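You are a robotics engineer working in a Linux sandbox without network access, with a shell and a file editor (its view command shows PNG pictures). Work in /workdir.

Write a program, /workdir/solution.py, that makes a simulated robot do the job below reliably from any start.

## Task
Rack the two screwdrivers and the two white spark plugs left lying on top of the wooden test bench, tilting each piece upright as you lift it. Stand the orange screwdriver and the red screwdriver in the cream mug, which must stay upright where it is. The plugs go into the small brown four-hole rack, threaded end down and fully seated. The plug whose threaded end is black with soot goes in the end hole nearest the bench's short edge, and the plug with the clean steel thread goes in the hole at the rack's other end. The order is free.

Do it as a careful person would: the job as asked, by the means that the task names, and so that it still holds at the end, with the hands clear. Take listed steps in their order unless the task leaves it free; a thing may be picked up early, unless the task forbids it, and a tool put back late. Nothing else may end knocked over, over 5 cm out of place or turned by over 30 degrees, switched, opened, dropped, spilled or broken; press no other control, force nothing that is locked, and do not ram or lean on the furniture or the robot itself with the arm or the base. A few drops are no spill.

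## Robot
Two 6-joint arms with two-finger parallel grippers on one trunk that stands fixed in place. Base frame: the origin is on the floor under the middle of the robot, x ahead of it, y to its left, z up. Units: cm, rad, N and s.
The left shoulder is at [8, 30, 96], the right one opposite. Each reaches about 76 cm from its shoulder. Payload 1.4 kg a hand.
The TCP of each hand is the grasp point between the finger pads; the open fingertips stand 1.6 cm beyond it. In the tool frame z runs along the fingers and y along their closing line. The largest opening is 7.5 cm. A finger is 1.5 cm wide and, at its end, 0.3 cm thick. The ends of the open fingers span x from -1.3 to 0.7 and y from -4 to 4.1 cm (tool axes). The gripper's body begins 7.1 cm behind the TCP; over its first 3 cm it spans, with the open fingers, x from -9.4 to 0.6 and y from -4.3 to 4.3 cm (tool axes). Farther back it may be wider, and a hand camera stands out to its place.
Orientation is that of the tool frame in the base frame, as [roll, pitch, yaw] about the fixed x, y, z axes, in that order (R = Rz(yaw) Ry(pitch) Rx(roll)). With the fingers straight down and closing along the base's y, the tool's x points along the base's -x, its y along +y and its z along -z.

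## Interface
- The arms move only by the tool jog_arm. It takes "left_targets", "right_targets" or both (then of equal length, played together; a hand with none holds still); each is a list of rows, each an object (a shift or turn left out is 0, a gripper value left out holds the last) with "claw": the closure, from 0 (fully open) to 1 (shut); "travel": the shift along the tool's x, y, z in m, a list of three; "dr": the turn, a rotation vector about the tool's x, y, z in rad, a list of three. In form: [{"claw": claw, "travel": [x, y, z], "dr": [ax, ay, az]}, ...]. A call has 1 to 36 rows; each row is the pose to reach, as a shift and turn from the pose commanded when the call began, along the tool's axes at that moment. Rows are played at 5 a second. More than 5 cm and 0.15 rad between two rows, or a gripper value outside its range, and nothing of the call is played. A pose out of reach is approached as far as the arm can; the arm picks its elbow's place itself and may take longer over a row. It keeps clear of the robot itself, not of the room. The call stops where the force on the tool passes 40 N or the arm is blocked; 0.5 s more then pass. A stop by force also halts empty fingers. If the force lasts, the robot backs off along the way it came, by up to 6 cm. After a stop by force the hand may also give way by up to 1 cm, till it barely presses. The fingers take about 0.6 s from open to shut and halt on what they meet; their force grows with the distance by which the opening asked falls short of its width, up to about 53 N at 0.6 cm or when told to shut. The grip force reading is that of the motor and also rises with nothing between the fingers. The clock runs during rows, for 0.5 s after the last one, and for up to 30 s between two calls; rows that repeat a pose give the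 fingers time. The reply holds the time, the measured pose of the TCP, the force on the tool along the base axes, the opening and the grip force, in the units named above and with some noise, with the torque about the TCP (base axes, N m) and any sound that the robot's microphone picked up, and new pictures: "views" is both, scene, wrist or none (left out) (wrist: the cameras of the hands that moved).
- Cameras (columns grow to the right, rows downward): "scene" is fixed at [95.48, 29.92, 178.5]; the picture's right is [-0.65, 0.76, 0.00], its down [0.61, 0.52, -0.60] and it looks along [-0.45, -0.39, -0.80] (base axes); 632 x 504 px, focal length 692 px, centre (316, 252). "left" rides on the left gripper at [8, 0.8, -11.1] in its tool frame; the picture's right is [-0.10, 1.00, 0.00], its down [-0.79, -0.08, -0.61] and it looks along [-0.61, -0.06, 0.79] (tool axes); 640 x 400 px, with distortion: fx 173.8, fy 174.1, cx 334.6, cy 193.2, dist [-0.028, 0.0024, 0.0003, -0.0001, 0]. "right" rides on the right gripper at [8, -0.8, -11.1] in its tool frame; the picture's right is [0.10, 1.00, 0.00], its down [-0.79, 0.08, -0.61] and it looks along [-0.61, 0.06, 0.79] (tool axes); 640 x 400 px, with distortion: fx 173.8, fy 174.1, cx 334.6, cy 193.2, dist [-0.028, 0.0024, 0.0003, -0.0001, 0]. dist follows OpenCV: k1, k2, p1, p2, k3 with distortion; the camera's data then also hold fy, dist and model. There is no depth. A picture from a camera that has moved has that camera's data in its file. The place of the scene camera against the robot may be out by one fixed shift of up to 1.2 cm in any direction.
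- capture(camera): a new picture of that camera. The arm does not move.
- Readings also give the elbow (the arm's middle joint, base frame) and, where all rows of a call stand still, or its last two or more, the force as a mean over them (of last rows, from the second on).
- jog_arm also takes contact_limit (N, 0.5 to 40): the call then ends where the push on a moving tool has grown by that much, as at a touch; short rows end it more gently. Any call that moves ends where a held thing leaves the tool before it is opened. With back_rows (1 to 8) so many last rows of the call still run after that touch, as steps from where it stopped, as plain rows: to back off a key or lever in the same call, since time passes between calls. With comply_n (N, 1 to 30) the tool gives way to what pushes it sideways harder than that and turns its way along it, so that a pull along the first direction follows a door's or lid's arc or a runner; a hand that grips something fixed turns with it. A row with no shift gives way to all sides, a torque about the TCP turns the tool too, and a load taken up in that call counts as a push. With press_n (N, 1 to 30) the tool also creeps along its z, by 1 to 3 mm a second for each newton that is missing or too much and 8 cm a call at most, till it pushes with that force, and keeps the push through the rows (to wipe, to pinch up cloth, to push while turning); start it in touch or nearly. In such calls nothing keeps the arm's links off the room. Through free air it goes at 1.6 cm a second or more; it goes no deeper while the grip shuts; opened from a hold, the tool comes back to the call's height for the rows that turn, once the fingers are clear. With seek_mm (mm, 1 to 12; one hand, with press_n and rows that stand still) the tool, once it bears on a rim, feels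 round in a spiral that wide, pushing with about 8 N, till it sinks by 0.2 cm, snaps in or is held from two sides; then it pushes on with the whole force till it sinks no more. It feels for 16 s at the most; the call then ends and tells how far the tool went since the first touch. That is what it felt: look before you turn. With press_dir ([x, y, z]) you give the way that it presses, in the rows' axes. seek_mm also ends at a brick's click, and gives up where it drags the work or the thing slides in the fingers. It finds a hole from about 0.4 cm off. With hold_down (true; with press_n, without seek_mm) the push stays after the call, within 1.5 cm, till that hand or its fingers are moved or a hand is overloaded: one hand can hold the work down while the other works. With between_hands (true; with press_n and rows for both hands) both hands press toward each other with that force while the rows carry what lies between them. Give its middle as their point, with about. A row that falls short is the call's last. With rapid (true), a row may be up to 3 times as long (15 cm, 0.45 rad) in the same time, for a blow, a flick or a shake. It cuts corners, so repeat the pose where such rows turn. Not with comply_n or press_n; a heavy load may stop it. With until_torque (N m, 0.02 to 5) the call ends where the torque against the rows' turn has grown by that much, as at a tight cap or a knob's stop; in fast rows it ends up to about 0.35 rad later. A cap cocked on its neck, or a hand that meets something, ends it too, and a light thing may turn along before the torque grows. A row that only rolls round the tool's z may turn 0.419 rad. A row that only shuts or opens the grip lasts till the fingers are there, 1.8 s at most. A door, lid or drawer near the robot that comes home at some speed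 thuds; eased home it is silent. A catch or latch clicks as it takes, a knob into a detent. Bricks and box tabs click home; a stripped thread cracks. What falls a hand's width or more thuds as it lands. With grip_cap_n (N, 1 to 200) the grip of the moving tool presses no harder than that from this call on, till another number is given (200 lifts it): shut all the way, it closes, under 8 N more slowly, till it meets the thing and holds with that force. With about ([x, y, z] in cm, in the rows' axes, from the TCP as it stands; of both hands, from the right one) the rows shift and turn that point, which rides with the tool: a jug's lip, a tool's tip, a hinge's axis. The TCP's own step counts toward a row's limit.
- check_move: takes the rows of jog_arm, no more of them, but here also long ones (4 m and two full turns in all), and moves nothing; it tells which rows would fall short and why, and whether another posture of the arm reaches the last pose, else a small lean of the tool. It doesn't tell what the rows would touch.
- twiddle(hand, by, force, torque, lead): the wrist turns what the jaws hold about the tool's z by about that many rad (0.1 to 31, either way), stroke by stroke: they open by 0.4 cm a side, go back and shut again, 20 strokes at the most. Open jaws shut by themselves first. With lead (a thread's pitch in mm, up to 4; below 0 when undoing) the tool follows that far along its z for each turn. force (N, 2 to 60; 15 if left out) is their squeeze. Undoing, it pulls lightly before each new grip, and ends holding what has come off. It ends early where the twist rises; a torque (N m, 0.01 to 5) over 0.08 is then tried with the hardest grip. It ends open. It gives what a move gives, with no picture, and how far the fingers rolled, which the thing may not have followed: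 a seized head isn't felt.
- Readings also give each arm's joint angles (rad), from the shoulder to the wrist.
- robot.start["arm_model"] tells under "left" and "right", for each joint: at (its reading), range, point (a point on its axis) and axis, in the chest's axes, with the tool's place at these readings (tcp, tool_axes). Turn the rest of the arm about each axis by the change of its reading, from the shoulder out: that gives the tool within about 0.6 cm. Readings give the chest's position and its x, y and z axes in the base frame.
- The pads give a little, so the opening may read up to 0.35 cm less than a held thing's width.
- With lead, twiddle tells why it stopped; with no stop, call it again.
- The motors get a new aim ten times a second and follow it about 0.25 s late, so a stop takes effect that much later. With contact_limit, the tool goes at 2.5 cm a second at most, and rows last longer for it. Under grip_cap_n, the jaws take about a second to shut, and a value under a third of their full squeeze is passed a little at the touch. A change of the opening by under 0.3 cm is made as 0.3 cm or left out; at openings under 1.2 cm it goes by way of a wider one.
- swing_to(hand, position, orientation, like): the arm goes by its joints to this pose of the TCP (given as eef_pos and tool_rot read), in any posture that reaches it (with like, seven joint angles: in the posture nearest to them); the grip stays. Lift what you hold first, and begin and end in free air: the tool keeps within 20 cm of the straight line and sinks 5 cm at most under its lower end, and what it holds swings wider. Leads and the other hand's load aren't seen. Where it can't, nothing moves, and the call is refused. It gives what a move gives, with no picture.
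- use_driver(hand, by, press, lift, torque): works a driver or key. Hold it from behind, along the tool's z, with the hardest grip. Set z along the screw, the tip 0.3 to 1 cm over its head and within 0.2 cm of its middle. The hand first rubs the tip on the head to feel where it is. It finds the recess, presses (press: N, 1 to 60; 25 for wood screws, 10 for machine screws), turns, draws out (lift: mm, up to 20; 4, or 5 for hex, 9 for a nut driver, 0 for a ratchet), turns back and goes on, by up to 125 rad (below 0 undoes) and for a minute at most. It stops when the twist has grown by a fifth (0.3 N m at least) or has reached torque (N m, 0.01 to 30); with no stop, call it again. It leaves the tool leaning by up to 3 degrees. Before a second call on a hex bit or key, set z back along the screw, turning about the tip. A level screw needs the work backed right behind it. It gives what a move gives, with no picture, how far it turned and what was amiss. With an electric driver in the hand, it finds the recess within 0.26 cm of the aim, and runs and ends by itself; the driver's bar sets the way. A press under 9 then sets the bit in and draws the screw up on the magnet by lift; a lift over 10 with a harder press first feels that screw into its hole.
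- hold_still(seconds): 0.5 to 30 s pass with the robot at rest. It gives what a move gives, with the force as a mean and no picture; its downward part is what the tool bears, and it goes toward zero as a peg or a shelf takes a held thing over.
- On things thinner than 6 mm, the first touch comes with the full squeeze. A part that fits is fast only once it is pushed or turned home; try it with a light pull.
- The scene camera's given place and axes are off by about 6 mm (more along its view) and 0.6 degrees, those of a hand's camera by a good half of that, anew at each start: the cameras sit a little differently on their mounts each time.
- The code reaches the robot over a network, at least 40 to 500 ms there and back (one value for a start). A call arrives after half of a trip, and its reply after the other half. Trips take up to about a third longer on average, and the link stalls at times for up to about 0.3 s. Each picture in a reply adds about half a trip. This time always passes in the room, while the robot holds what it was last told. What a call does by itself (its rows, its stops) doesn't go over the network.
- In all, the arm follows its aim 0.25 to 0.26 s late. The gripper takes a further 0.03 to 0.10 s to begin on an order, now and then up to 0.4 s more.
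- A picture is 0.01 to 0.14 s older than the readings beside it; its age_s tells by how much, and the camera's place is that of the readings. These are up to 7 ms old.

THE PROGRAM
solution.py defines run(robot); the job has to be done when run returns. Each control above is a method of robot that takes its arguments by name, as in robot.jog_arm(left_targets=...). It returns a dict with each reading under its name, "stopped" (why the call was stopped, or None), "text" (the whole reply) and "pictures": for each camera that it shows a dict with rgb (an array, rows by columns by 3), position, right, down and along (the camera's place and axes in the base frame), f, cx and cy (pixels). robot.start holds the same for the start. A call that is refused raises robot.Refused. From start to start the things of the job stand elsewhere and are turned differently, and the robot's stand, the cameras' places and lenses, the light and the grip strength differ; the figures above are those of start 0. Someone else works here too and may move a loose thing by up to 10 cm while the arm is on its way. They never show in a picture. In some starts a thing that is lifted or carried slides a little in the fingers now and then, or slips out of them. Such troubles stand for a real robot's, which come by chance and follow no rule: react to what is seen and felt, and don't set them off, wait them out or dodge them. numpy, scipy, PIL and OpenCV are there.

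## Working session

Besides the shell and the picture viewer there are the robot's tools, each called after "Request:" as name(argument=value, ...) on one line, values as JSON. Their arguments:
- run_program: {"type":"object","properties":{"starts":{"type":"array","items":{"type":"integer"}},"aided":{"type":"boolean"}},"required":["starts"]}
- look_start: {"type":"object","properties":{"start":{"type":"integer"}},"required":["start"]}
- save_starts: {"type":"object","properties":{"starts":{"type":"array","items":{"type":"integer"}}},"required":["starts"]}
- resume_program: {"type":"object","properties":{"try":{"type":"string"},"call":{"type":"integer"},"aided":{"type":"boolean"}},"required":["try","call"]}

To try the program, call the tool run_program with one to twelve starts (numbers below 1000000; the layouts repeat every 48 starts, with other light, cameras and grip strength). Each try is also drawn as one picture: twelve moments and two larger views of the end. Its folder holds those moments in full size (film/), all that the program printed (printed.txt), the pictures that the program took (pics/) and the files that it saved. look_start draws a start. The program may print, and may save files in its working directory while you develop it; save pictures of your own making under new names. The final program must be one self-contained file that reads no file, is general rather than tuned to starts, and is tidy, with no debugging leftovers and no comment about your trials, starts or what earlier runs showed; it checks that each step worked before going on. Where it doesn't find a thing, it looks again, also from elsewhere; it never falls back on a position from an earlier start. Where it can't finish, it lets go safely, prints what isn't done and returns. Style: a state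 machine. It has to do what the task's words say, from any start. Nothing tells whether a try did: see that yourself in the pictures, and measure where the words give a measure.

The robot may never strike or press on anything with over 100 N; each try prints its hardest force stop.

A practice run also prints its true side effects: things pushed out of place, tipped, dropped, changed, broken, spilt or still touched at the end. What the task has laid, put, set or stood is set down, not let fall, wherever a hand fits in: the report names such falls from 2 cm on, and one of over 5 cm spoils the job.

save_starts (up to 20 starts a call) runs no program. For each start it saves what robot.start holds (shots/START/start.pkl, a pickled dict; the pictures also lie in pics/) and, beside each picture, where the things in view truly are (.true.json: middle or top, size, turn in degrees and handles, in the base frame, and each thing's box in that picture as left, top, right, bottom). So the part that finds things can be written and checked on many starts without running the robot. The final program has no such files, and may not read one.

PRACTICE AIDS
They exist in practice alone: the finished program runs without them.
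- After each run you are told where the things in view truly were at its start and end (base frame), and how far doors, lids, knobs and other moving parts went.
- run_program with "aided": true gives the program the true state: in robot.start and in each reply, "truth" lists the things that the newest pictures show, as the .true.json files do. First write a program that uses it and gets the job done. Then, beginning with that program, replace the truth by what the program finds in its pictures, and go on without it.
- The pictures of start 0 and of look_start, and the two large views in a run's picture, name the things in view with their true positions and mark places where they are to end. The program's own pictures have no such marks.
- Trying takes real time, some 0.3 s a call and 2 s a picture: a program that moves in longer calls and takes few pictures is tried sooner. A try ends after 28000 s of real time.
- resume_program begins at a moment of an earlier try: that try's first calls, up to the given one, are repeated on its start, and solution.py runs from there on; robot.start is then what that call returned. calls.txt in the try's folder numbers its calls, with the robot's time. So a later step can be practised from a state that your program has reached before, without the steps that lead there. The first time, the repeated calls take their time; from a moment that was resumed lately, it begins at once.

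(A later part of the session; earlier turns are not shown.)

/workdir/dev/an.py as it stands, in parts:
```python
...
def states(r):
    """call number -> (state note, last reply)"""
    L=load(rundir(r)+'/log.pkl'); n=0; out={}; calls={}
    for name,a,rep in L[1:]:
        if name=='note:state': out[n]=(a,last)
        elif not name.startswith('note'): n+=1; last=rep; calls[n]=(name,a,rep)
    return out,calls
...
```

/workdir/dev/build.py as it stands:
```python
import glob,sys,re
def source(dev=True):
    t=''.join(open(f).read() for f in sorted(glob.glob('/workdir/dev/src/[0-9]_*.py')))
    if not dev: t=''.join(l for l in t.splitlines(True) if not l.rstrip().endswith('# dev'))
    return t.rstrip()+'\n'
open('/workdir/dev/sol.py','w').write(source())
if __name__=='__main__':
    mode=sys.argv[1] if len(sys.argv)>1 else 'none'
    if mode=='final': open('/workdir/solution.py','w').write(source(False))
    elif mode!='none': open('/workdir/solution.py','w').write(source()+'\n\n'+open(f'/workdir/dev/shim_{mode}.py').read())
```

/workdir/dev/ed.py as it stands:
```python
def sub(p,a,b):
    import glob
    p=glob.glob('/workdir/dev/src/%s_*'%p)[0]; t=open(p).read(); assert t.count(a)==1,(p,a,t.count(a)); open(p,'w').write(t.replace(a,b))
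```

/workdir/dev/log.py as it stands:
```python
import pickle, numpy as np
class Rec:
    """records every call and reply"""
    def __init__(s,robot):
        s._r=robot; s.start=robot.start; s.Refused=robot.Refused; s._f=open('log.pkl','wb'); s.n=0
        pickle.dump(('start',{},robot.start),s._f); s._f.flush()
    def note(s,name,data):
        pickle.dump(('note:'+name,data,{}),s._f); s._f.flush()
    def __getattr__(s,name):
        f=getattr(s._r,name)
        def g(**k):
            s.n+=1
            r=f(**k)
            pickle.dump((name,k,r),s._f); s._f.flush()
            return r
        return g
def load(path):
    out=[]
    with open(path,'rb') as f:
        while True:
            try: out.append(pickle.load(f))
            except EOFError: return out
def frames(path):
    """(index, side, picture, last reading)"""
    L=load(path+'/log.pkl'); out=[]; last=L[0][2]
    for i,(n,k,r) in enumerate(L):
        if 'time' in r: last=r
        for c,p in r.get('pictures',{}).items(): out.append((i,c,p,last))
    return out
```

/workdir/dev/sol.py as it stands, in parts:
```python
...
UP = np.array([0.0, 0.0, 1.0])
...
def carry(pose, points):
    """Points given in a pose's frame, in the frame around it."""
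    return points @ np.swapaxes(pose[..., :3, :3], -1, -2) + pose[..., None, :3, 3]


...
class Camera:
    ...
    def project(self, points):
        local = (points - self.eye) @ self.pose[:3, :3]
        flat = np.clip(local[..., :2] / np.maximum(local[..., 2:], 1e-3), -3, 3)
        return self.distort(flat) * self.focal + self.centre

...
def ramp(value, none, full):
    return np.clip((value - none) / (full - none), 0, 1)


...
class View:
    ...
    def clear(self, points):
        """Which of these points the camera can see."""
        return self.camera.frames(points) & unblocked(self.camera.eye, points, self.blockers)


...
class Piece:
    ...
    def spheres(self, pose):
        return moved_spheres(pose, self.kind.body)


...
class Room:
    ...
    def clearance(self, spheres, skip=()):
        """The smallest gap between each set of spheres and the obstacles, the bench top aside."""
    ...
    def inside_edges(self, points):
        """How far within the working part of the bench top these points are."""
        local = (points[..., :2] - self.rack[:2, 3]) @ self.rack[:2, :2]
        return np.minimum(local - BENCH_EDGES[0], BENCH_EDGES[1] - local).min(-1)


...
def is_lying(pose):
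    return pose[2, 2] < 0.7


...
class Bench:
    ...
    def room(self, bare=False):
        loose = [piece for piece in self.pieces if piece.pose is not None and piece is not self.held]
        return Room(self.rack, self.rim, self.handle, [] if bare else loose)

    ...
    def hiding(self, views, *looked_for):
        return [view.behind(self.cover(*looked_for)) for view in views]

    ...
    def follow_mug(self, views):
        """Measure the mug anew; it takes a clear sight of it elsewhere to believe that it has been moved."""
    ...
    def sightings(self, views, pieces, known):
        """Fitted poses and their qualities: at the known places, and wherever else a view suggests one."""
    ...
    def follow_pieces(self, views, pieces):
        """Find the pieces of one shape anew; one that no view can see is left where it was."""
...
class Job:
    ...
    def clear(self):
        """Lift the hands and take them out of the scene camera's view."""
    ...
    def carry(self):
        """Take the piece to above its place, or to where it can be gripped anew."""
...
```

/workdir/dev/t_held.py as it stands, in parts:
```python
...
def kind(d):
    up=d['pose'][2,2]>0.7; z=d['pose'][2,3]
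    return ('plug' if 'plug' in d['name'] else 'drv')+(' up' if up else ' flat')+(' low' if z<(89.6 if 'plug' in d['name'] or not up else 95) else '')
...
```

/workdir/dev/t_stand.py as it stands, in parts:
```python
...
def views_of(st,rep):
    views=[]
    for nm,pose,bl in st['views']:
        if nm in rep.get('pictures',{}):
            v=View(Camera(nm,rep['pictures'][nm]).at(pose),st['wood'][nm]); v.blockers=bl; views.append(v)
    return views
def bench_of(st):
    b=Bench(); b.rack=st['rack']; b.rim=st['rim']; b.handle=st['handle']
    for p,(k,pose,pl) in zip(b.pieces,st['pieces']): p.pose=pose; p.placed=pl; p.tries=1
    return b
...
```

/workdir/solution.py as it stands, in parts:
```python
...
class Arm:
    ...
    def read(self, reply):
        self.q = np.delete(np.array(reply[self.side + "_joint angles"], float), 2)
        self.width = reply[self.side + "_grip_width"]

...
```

View /tmp/a.png

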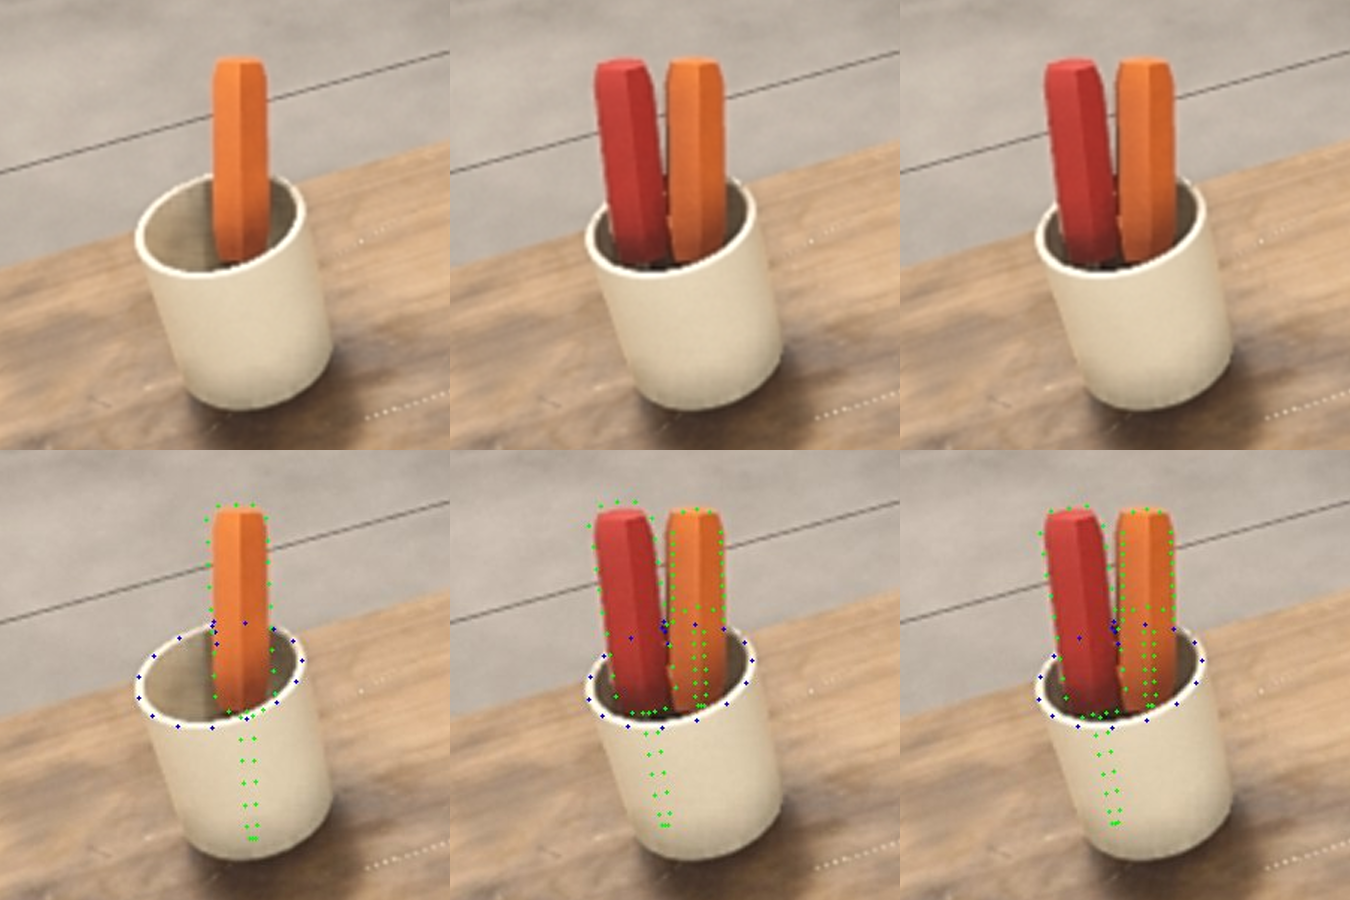

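```bash
cd /workdir/dev; cat > t90.py <<'E'
from t_stand import *
S,C=states('022_start90')
st,rep=S[128]; b=bench_of(S[125][0]); views=views_of(st,rep)
b.follow_mug(views)
p=b.pieces[0]; vs=b.hiding(views,p.name)
print(p.pose,p.placed, p.kind.middle)
for pose,q in b.sightings(vs,[p],[p.pose]):
    m=carry(pose,p.kind.middle*UP[None])
    print(pose[:3,3],pose[:3,2],q,is_lying(pose),m,b.room().inside_edges(m), vs[0].camera.project(m), vs[0].clear(m[0]))
b.follow_pieces(vs,[p]); print(p.pose,p.placed)
E
python t90.py; grep -n "def is_lying" -A4 src/*; grep -n "def inside_edges" -A8 src/*; grep -n "def unblocked" -A12 src/*
```

```text
[[ 0.97 -0.01 -0.22 80.99]
 [-0.09  0.89 -0.45 -8.36]
 [ 0.2   0.46  0.87 87.27]
 [ 0.    0.    0.    1.  ]] True 12.0
[81.12 -8.07 87.46] [-0.25 -0.46  0.85] 0.7664978728095801 False [[ 78.12 -13.6   97.68]] [12.72] [[122.22 263.72]] True
[ 79.54 -13.15  86.95] [-0.04  0.37  0.93] 0.7874865094623874 False [[79.08 -8.67 98.07]] [17.66] [[122.8  283.01]] True
[ 78.69 -18.66  87.3 ] [-0.21 -0.98  0.  ] 0.8269756986144822 True [[ 76.17 -30.4   87.3 ]] [-4.09] [[123.05 253.45]] True
[[  0.     0.98  -0.21  78.69]
 [  0.    -0.21  -0.98 -18.66]
 [ -1.     0.     0.    87.3 ]
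 [  0.     0.     0.     1.  ]] False
src/4_plan.py:144:def is_lying(pose):
src/4_plan.py-145-    return pose[2, 2] < 0.7
src/4_plan.py-146-
src/4_plan.py-147-
src/4_plan.py-148-def rolled(pose, angle):
src/4_plan.py:124:    def inside_edges(self, points):
src/4_plan.py-125-        """How far within the working part of the bench top these points are."""
src/4_plan.py-126-        local = (points[..., :2] - self.rack[:2, 3]) @ self.rack[:2, :2]
src/4_plan.py-127-        return np.minimum(local - BENCH_EDGES[0], BENCH_EDGES[1] - local).min(-1)
src/4_plan.py-128-
src/4_plan.py-129-
src/4_plan.py-130-def penalty(value, least, ample):
src/4_plan.py-131-    return np.where(value < least, np.inf, 6 * (1 - ramp(value, least, ample)) ** 2)
src/4_plan.py-132-
src/2_calibration.py:60:def unblocked(eye, points, spheres):
src/2_calibration.py-61-    """Which points have none of these spheres between them and the eye."""
src/2_calibration.py-62-    centres = spheres[:, :3] - eye
src/2_calibration.py-63-    nearest = unit(points - eye) @ centres.T
src/2_calibration.py-64-    along = np.clip(nearest, 0, length(points - eye)[..., None])
src/2_calibration.py-65-    return (dot(centres, centres) - 2 * along * nearest + along ** 2 > spheres[:, 3] ** 2).all(-1)
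src/2_calibration.py-66-
src/2_calibration.py-67-
src/2_calibration.py-68-def blur(image, sigma):
src/2_calibration.py-69-    return cv2.GaussianBlur(image, (0, 0), sigma)
src/2_calibration.py-70-
src/2_calibration.py-71-
src/2_calibration.py-72-def sample(image, pixels):
```

```bash
cd /workdir/dev; cp -r src src_v8; python - <<'E'
from ed import sub
sub('6','''            return pose, quality - 0.3 * ramp(self.room(bare=True).clearance(piece.spheres(pose)), -1.8, -2.6)
''','''            room, middle = self.room(bare=True), carry(pose, piece.kind.middle * UP[None])[0]
            sunk, overhang = -room.clearance(piece.spheres(pose)), -room.inside_edges(middle)
            return pose, quality - 0.3 * ramp(sunk, 1.8, 2.6) - 0.5 * ramp(overhang, 2.0, 3.5)
''')
E
grep -n "def ramp" -A3 src/*; grep -n "BENCH_EDGES" src/*; python t90.py; time python t_reg.py 022_start90 022_start84 022_start87 022_start82
```

```text
src/3_find.py:8:def ramp(value, none, full):
src/3_find.py-9-    return np.clip((value - none) / (full - none), 0, 1)
src/3_find.py-10-
src/3_find.py-11-
src/4_plan.py:83:BENCH_EDGES = np.array([(-14.0, -43.0), (60.0, 18.0)])
src/4_plan.py:127:        return np.minimum(local - BENCH_EDGES[0], BENCH_EDGES[1] - local).min(-1)
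[[ 0.97 -0.01 -0.22 80.99]
 [-0.09  0.89 -0.45 -8.36]
 [ 0.2   0.46  0.87 87.27]
 [ 0.    0.    0.    1.  ]] True 12.0
[81.12 -8.07 87.46] [-0.25 -0.46  0.85] 0.7664978728095801 False [[ 78.12 -13.6   97.68]] [12.72] [[122.22 263.72]] True
[ 79.54 -13.15  86.95] [-0.04  0.37  0.93] 0.7874865094623874 False [[79.08 -8.67 98.07]] [17.66] [[122.8  283.01]] True
[[ -0.52  -0.85  -0.04  79.54]
 [  0.78  -0.5    0.37 -13.15]
 [ -0.34   0.16   0.93  86.95]
 [  0.     0.     0.     1.  ]] True
022_start90 21 128 look ora new:None/1 old:err17/0; 149 release ora new:err17/0 old:err17/0; 182 release ora new:err17/0 old:err17/0; 206 release ora new:err17/0 old:err17/0; 231 release ora new:err17/0 old:err17/0
022_start84 25 133 approach soo new:None/0 old:None/0
022_start87 35 
022_start82 39 
real	2m49.583s
user	2m49.313s
sys	0m0.399s
```

```bash
cd /workdir/dev; python build.py final; cd ..; grep -n -E 'note\(|# dev|snapshot|open\(|/workdir|pickle|import ' solution.py; awk 'length>120' solution.py | wc -l; wc solution.py; python -m pyflakes solution.py 2>&1 | head; python -c "import ast;ast.parse(open('solution.py').read())"; sed -n 1,330p solution.py
```

```text
9:import copy
10:import itertools
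11:from dataclasses import dataclass
12:from enum import Enum
14:import cv2
15:import numpy as np
16:from scipy.spatial.transform import Rotation
0
 1986 11699 99434 solution.py
python3.13: No module named pyflakes
"""Stand two screwdrivers in the mug and seat two spark plugs in their rack.

The joint readings are some degrees off, so the hand cameras first find their true pose against the
bench's wood grain, and a filter learns each arm's errors from that. Every piece is then looked at,
gripped, tilted upright and lowered into its place. A piece that no hand can both pick up and stand
up with one grip is first laid down where one can. Lengths are in cm, angles in rad, and poses are
4 x 4 matrices in the base frame.
"""
import copy
import itertools
from dataclasses import dataclass
from enum import Enum

import cv2
import numpy as np
from scipy.spatial.transform import Rotation

UP = np.array([0.0, 0.0, 1.0])
BENCH = 86.0
SIDES = ("right", "left")
NOTHING = np.zeros((0, 4))  # Solid things are lists of spheres: x, y, z and radius.


# ----------------------------------------------------------------------------------------------
# Geometry
# ----------------------------------------------------------------------------------------------

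def length(v):
    return np.linalg.norm(v, axis=-1)


def unit(v):
    return v / np.maximum(length(v), 1e-9)[..., None]


def dot(a, b):
    return (a * b).sum(-1)


def level(angle):
    """The horizontal unit vector with that heading."""
    return np.stack([np.cos(angle), np.sin(angle), np.zeros(np.shape(angle))], -1)


def heading(v):
    return np.arctan2(v[..., 1], v[..., 0])


def skew(v):
    return np.cross(np.eye(3), v)


def spin(axis, angle):
    """Rotation matrices about one coordinate axis."""
    i, j = (axis + 1) % 3, (axis + 2) % 3
    matrix = np.zeros(np.shape(angle) + (3, 3))
    matrix[..., axis, axis] = 1
    matrix[..., i, i] = matrix[..., j, j] = np.cos(angle)
    matrix[..., j, i] = np.sin(angle)
    matrix[..., i, j] = -np.sin(angle)
    return matrix


def turn_of(rotvec):
    return Rotation.from_rotvec(rotvec).as_matrix()


def rotvec_of(matrix):
    return Rotation.from_matrix(matrix).as_rotvec()


def pose_of(rotation, origin):
    pose = np.zeros(np.broadcast_shapes(np.shape(rotation)[:-2], np.shape(origin)[:-1]) + (4, 4))
    pose[..., :3, :3], pose[..., :3, 3], pose[..., 3, 3] = rotation, origin, 1
    return pose


def frame(origin, z, x):
    """The pose with this z axis whose x axis is as near to x as can be."""
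    z = unit(z)
    x = unit(x - z * dot(x, z)[..., None])
    return pose_of(np.stack(np.broadcast_arrays(x, np.cross(z, x), z), -1), origin)


def shifted(pose, shift):
    return pose_of(pose[..., :3, :3], pose[..., :3, 3] + shift)


def carry(pose, points):
    """Points given in a pose's frame, in the frame around it."""
    return points @ np.swapaxes(pose[..., :3, :3], -1, -2) + pose[..., None, :3, 3]


def combinations(*choices):
    """One flat array for each list of choices, together holding every combination."""
    return [grid.ravel() for grid in np.meshgrid(*choices, indexing="ij")]


def climb(score, start, spread, rounds=10, count=120):
    """Maximise a batched score by drawing ever closer around the best draws."""
    rng = np.random.default_rng(0)
    best, root = np.array(start, float), np.diag(np.array(spread, float))
    for _ in range(rounds):
        draws = best + rng.normal(size=(count, len(best))) @ root.T
        draws[0] = best
        elite = draws[np.argsort(-score(draws))[:count // 8]]
        scatter = (elite - best).T @ (elite - best) / len(elite)
        root = np.linalg.cholesky(0.8 * scatter + 0.15 * root @ root.T)
        best = elite.mean(0)
    return best, float(score(best[None])[0])


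# ----------------------------------------------------------------------------------------------
# Arm kinematics
# ----------------------------------------------------------------------------------------------

MIRROR = {"right": 1, "left": -1}
ARM_BASE = {"right": np.array([6.0, -30.0, 96.0]), "left": np.array([6.0, 30.0, 96.0])}
SHOULDER, UPPER_ARM, FOREARM, ELBOW_BEND, WRIST_LINK = 2.0, 26.4, 25.224, 0.2402, 7.4
WRIST_TO_TCP = np.array([4.4, 0.0, 16.64])
JOINT_LOW = np.array([-2.583, -1.536, 0.035, -1.536, 0.035, -2.059])
JOINT_HIGH = np.array([3.019, 2.059, 3.054, 1.536, 3.107, 2.059])
FULL_OPENING, REACH = 7.5, 78.5


def chain(side, q):
    """The tool pose for joint angles, with a point on each joint's axis and its direction."""
    m = MIRROR[side]
    q = np.moveaxis(np.asarray(q, float), -1, 0)
    swivel = spin(2, m * q[0])
    shoulder = ARM_BASE[side] + SHOULDER * swivel[..., 0]
    elbow = shoulder + UPPER_ARM * (swivel @ spin(1, q[1]))[..., 2]
    knuckle = elbow + FOREARM * (swivel @ spin(1, q[1] + q[2] - ELBOW_BEND))[..., 2]
    link = swivel @ spin(1, q[1] + q[2] + q[3])
    wrist = knuckle + WRIST_LINK * link[..., 2]
    tool = link @ spin(0, m * (q[4] - np.pi / 2)) @ spin(2, m * q[5])
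    base = np.broadcast_to(ARM_BASE[side], wrist.shape)
    pitch = swivel[..., 1]
    points = np.stack([base, shoulder, elbow, knuckle, wrist, wrist], -2)
    axes = np.stack([m * swivel[..., 2], pitch, pitch, pitch, m * link[..., 0], m * tool[..., 2]], -2)
    return pose_of(tool, wrist + tool @ WRIST_TO_TCP), points, axes


def solve(side, pose):
    """Elbow-up joint angles for tool poses; out of reach, the elbow comes out straight."""
    m = MIRROR[side]
    wrist = pose[..., :3, 3] - pose[..., :3, :3] @ WRIST_TO_TCP - ARM_BASE[side]
    swivel = heading(wrist)
    tool = spin(2, -swivel) @ pose[..., :3, :3]
    pitch = (np.arctan2(tool[..., 0, 2], tool[..., 2, 2]) + np.pi / 4) % (2 * np.pi) - np.pi / 4
    hand = spin(1, -pitch) @ tool
    out = length(wrist[..., :2]) - SHOULDER - WRIST_LINK * np.sin(pitch)
    rise = wrist[..., 2] - WRIST_LINK * np.cos(pitch)
    span = (out ** 2 + rise ** 2 - UPPER_ARM ** 2 - FOREARM ** 2) / (2 * UPPER_ARM * FOREARM)
    fold = np.arccos(np.clip(span, -1, 1))
    shoulder = np.arctan2(out, rise) - np.arctan2(FOREARM * np.sin(fold), UPPER_ARM + FOREARM * np.cos(fold))
    elbow = fold + ELBOW_BEND
    swing = np.pi / 2 - m * np.arcsin(np.clip(tool[..., 1, 2], -1, 1))
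    roll = m * np.arctan2(-hand[..., 0, 1], hand[..., 0, 0])
    return np.stack([m * swivel, shoulder, elbow, pitch - shoulder - elbow, swing, roll], -1)


def joint_margin(q):
    """How far the joints are from their stops and the elbow from being straight."""
    stops = np.minimum(q - JOINT_LOW, JOINT_HIGH - q).min(-1)
    return np.minimum(stops, 0.5 * (q[..., 2] - ELBOW_BEND - 0.16))


def folded(q, least):
    """A posture with the wrist drawn in until the elbow is bent at least that much."""
    return q + max(least - q[2], 0.0) * np.array([0.0, -0.49, 1.0, -0.51, 0.0, 0.0])


def joint_load(side, q):
    """The weight's torque on each joint, as a share of the most that joint bears."""
    tool, points, axes = chain(side, q)
    hand = carry(tool, np.array([[-4.2, 0.0, -9.0]]))
    masses = np.concatenate([points[..., 2:5, :], hand], -2)
    weights = np.array([1.05, 0.85, 0.4, 0.7]) * (np.arange(4) >= np.arange(6)[:, None] - 2)
    moment = weights @ masses - weights.sum(1)[:, None] * points
    return dot(axes, np.cross(moment, -UP)) / np.array([1.0, 100.0, 60.0, 15.0, 10.0, 10.0])


# ----------------------------------------------------------------------------------------------
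# Cameras and their calibration
# ----------------------------------------------------------------------------------------------

class Camera:
    """A picture with the lens and the pose it was taken from."""

    def __init__(self, name, picture):
        self.name, self.rgb = name, np.asarray(picture["rgb"])[..., :3].astype(np.float32)
        self.pose = frame(np.array(picture["position"], float), np.array(picture["along"], float),
                          np.array(picture["right"], float))
        self.focal = np.array([picture["f"], picture.get("fy", picture["f"])], float)
        self.centre = np.array([picture["cx"], picture["cy"]], float)
        self.distortion = np.array(picture.get("dist", np.zeros(5)), float)

    @property
    def eye(self):
        return self.pose[:3, 3]

    def at(self, pose):
        moved = copy.copy(self)
        moved.pose = pose
        return moved

    def distort(self, flat):
        k1, k2, p1, p2, k3 = self.distortion
        r2 = dot(flat, flat)[..., None]
        tangential = np.array([p2, p1])
        return flat * (1 + r2 * (k1 + r2 * (k2 + r2 * k3)) + 2 * dot(flat, tangential)[..., None]) + r2 * tangential

    def project(self, points):
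        local = (points - self.eye) @ self.pose[:3, :3]
        flat = np.clip(local[..., :2] / np.maximum(local[..., 2:], 1e-3), -3, 3)
        return self.distort(flat) * self.focal + self.centre

    def rays(self, pixels):
        seen = (np.asarray(pixels, float) - self.centre) / self.focal
        flat = seen
        for _ in range(8):
            flat = flat + seen - self.distort(flat)
        return np.concatenate([flat, np.ones_like(flat[..., :1])], -1) @ self.pose[:3, :3].T

    def on_plane(self, pixels, height):
        rays = self.rays(pixels)
        return self.eye + rays * (height - self.eye[2]) / np.minimum(rays[..., 2:], -1e-3)

    def frames(self, points):
        """Which points fall within the picture."""
        pixels = self.project(points)
        inside = ((pixels > 1) & (pixels < np.array(self.rgb.shape[1::-1]) - 2)).all(-1)
        return inside & (unit(points - self.eye) @ self.pose[:3, 2] > 0.4)

    def shows(self, points):
        """Which points fall within the picture and well clear of the camera's own hand."""
        across, down = np.moveaxis((self.project(points) - self.centre) / self.focal, -1, 0)
        hand = (down > -0.2) & (np.abs(across) < np.minimum(0.55 + 0.9 * down, 0.85))
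        return self.frames(points) & ~(hand & (self.name != "scene"))


def unblocked(eye, points, spheres):
    """Which points have none of these spheres between them and the eye."""
    centres = spheres[:, :3] - eye
    nearest = unit(points - eye) @ centres.T
    along = np.clip(nearest, 0, length(points - eye)[..., None])
    return (dot(centres, centres) - 2 * along * nearest + along ** 2 > spheres[:, 3] ** 2).all(-1)


def blur(image, sigma):
    return cv2.GaussianBlur(image, (0, 0), sigma)


def sample(image, pixels):
    """Image values at (column, row) positions of any array shape."""
    flat = np.asarray(pixels, np.float32).reshape(-1, 2)
    padded = np.resize(flat, (-(-len(flat) // 1024), 1024, 2))
    values = cv2.remap(image, padded, None, cv2.INTER_LINEAR)
    return values.reshape((-1,) + image.shape[2:])[:len(flat)].reshape(np.shape(pixels)[:-1] + image.shape[2:])


CELL = 0.2
GRID = np.stack(combinations(np.arange(30, 100, CELL), np.arange(-55, 40, CELL), [BENCH]), -1)
GRID = GRID.reshape(round(70 / CELL), -1, 3)
GRAIN_BANDS = ((0.8, 3.0), (0.4, 1.5), (0.17, 0.8))
GRAIN_WEIGHTS = np.array([(0.6, 1.0), (1.0, 0.8), (1.0, 0.3)])


def cell_of(points):
    """The (column, row) of places in images laid over GRID."""
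    return (points[..., 1::-1] - GRID[0, 0, 1::-1]) / CELL


def grain(camera, blockers=NOTHING):
    """The wood's pattern in brightness and hue, and its weight, over GRID; from coarse to fine."""
    pixels = camera.project(GRID)
    distance = length(GRID - camera.eye)
    depth = (GRID - camera.eye) @ camera.pose[:3, 2]
    footprint = distance * np.abs(depth) / (camera.eye[2] - BENCH) / camera.focal[0] + 1e-6
    soften = np.clip(CELL / footprint / 3 - 0.3, 0, 1)[..., None].astype(np.float32)
    top = sample(camera.rgb, pixels) * (1 - soften) + sample(blur(camera.rgb, 1.3), pixels) * soften
    logs = np.log(top + 4)
    light, smooth = logs.mean(2), blur(logs, 1.0)
    warm, yellow = smooth[..., 0] - smooth[..., 1], smooth[..., 1] - smooth[..., 2]
    wood = camera.shows(GRID) & (top.max(2) < 250) & (smooth.mean(2) > 3.6)
    wood &= (warm > 0.08) & (warm < 0.5) & (yellow > 0.08) & (yellow < 0.65)
    wood[wood] = unblocked(camera.eye, GRID[wood], blockers)
    edges = np.hypot(*np.gradient(blur(light, 0.8))) > 0.075
    wood &= cv2.dilate(edges.astype(np.uint8), np.ones((5, 5))) == 0
    wood = cv2.morphologyEx(wood.astype(np.uint8), cv2.MORPH_OPEN, np.ones((7, 7)))
    wood = cv2.erode(wood, np.ones((3, 3))).astype(np.float32)
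    channels = np.dstack([light, logs[..., 0] - logs[..., 2]])

    def mean(values, width):
        return blur(values * wood[..., None], width / CELL) / (blur(wood, width / CELL)[..., None] + 1e-4)

    layers = []
    for fine, coarse in GRAIN_BANDS:
        band = (mean(channels, fine) - mean(channels, coarse)) * wood[..., None]
        band = np.clip(band / np.sqrt(mean(band * band, 2.5 * coarse) + 0.004 ** 2), -2.5, 2.5)
        weight = wood * np.clip(1.5 - footprint / (3.5 * fine), 0, 1)
        layers.append(np.dstack([band, weight]).astype(np.float32))
    return layers


def nudged(pose, step):
    """Camera poses after a small turn about the eye and a shift, both along the base axes."""
    return pose_of(turn_of(step[..., :3]) @ pose[..., :3, :3], pose[..., :3, 3] + step[..., 3:])


def nudge_between(start, end):
    return np.concatenate([rotvec_of(end[..., :3, :3] @ start[:3, :3].T), end[..., :3, 3] - start[:3, 3]], -1)


class BenchMap:
    """The wood grain as the scene camera shows it; hand cameras find their pose against it."""

    def __init__(self, camera):
        self.camera = camera
        self.layers = []
        for layer in grain(camera):
            inner = cv2.erode((layer[..., 2] > 0).astype(np.uint8), np.ones((3, 3)))[..., None]
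            slopes = np.dstack(np.gradient(layer[..., :2], CELL, axis=(0, 1))) * inner
            self.layers.append((layer, slopes.astype(np.float32)))
        self.place(camera.pose)

    def place(self, scene_pose):
        """Take a better pose of the scene camera into account."""
        corners = GRID[[0, 0, -1, -1], [0, -1, 0, -1]]
```

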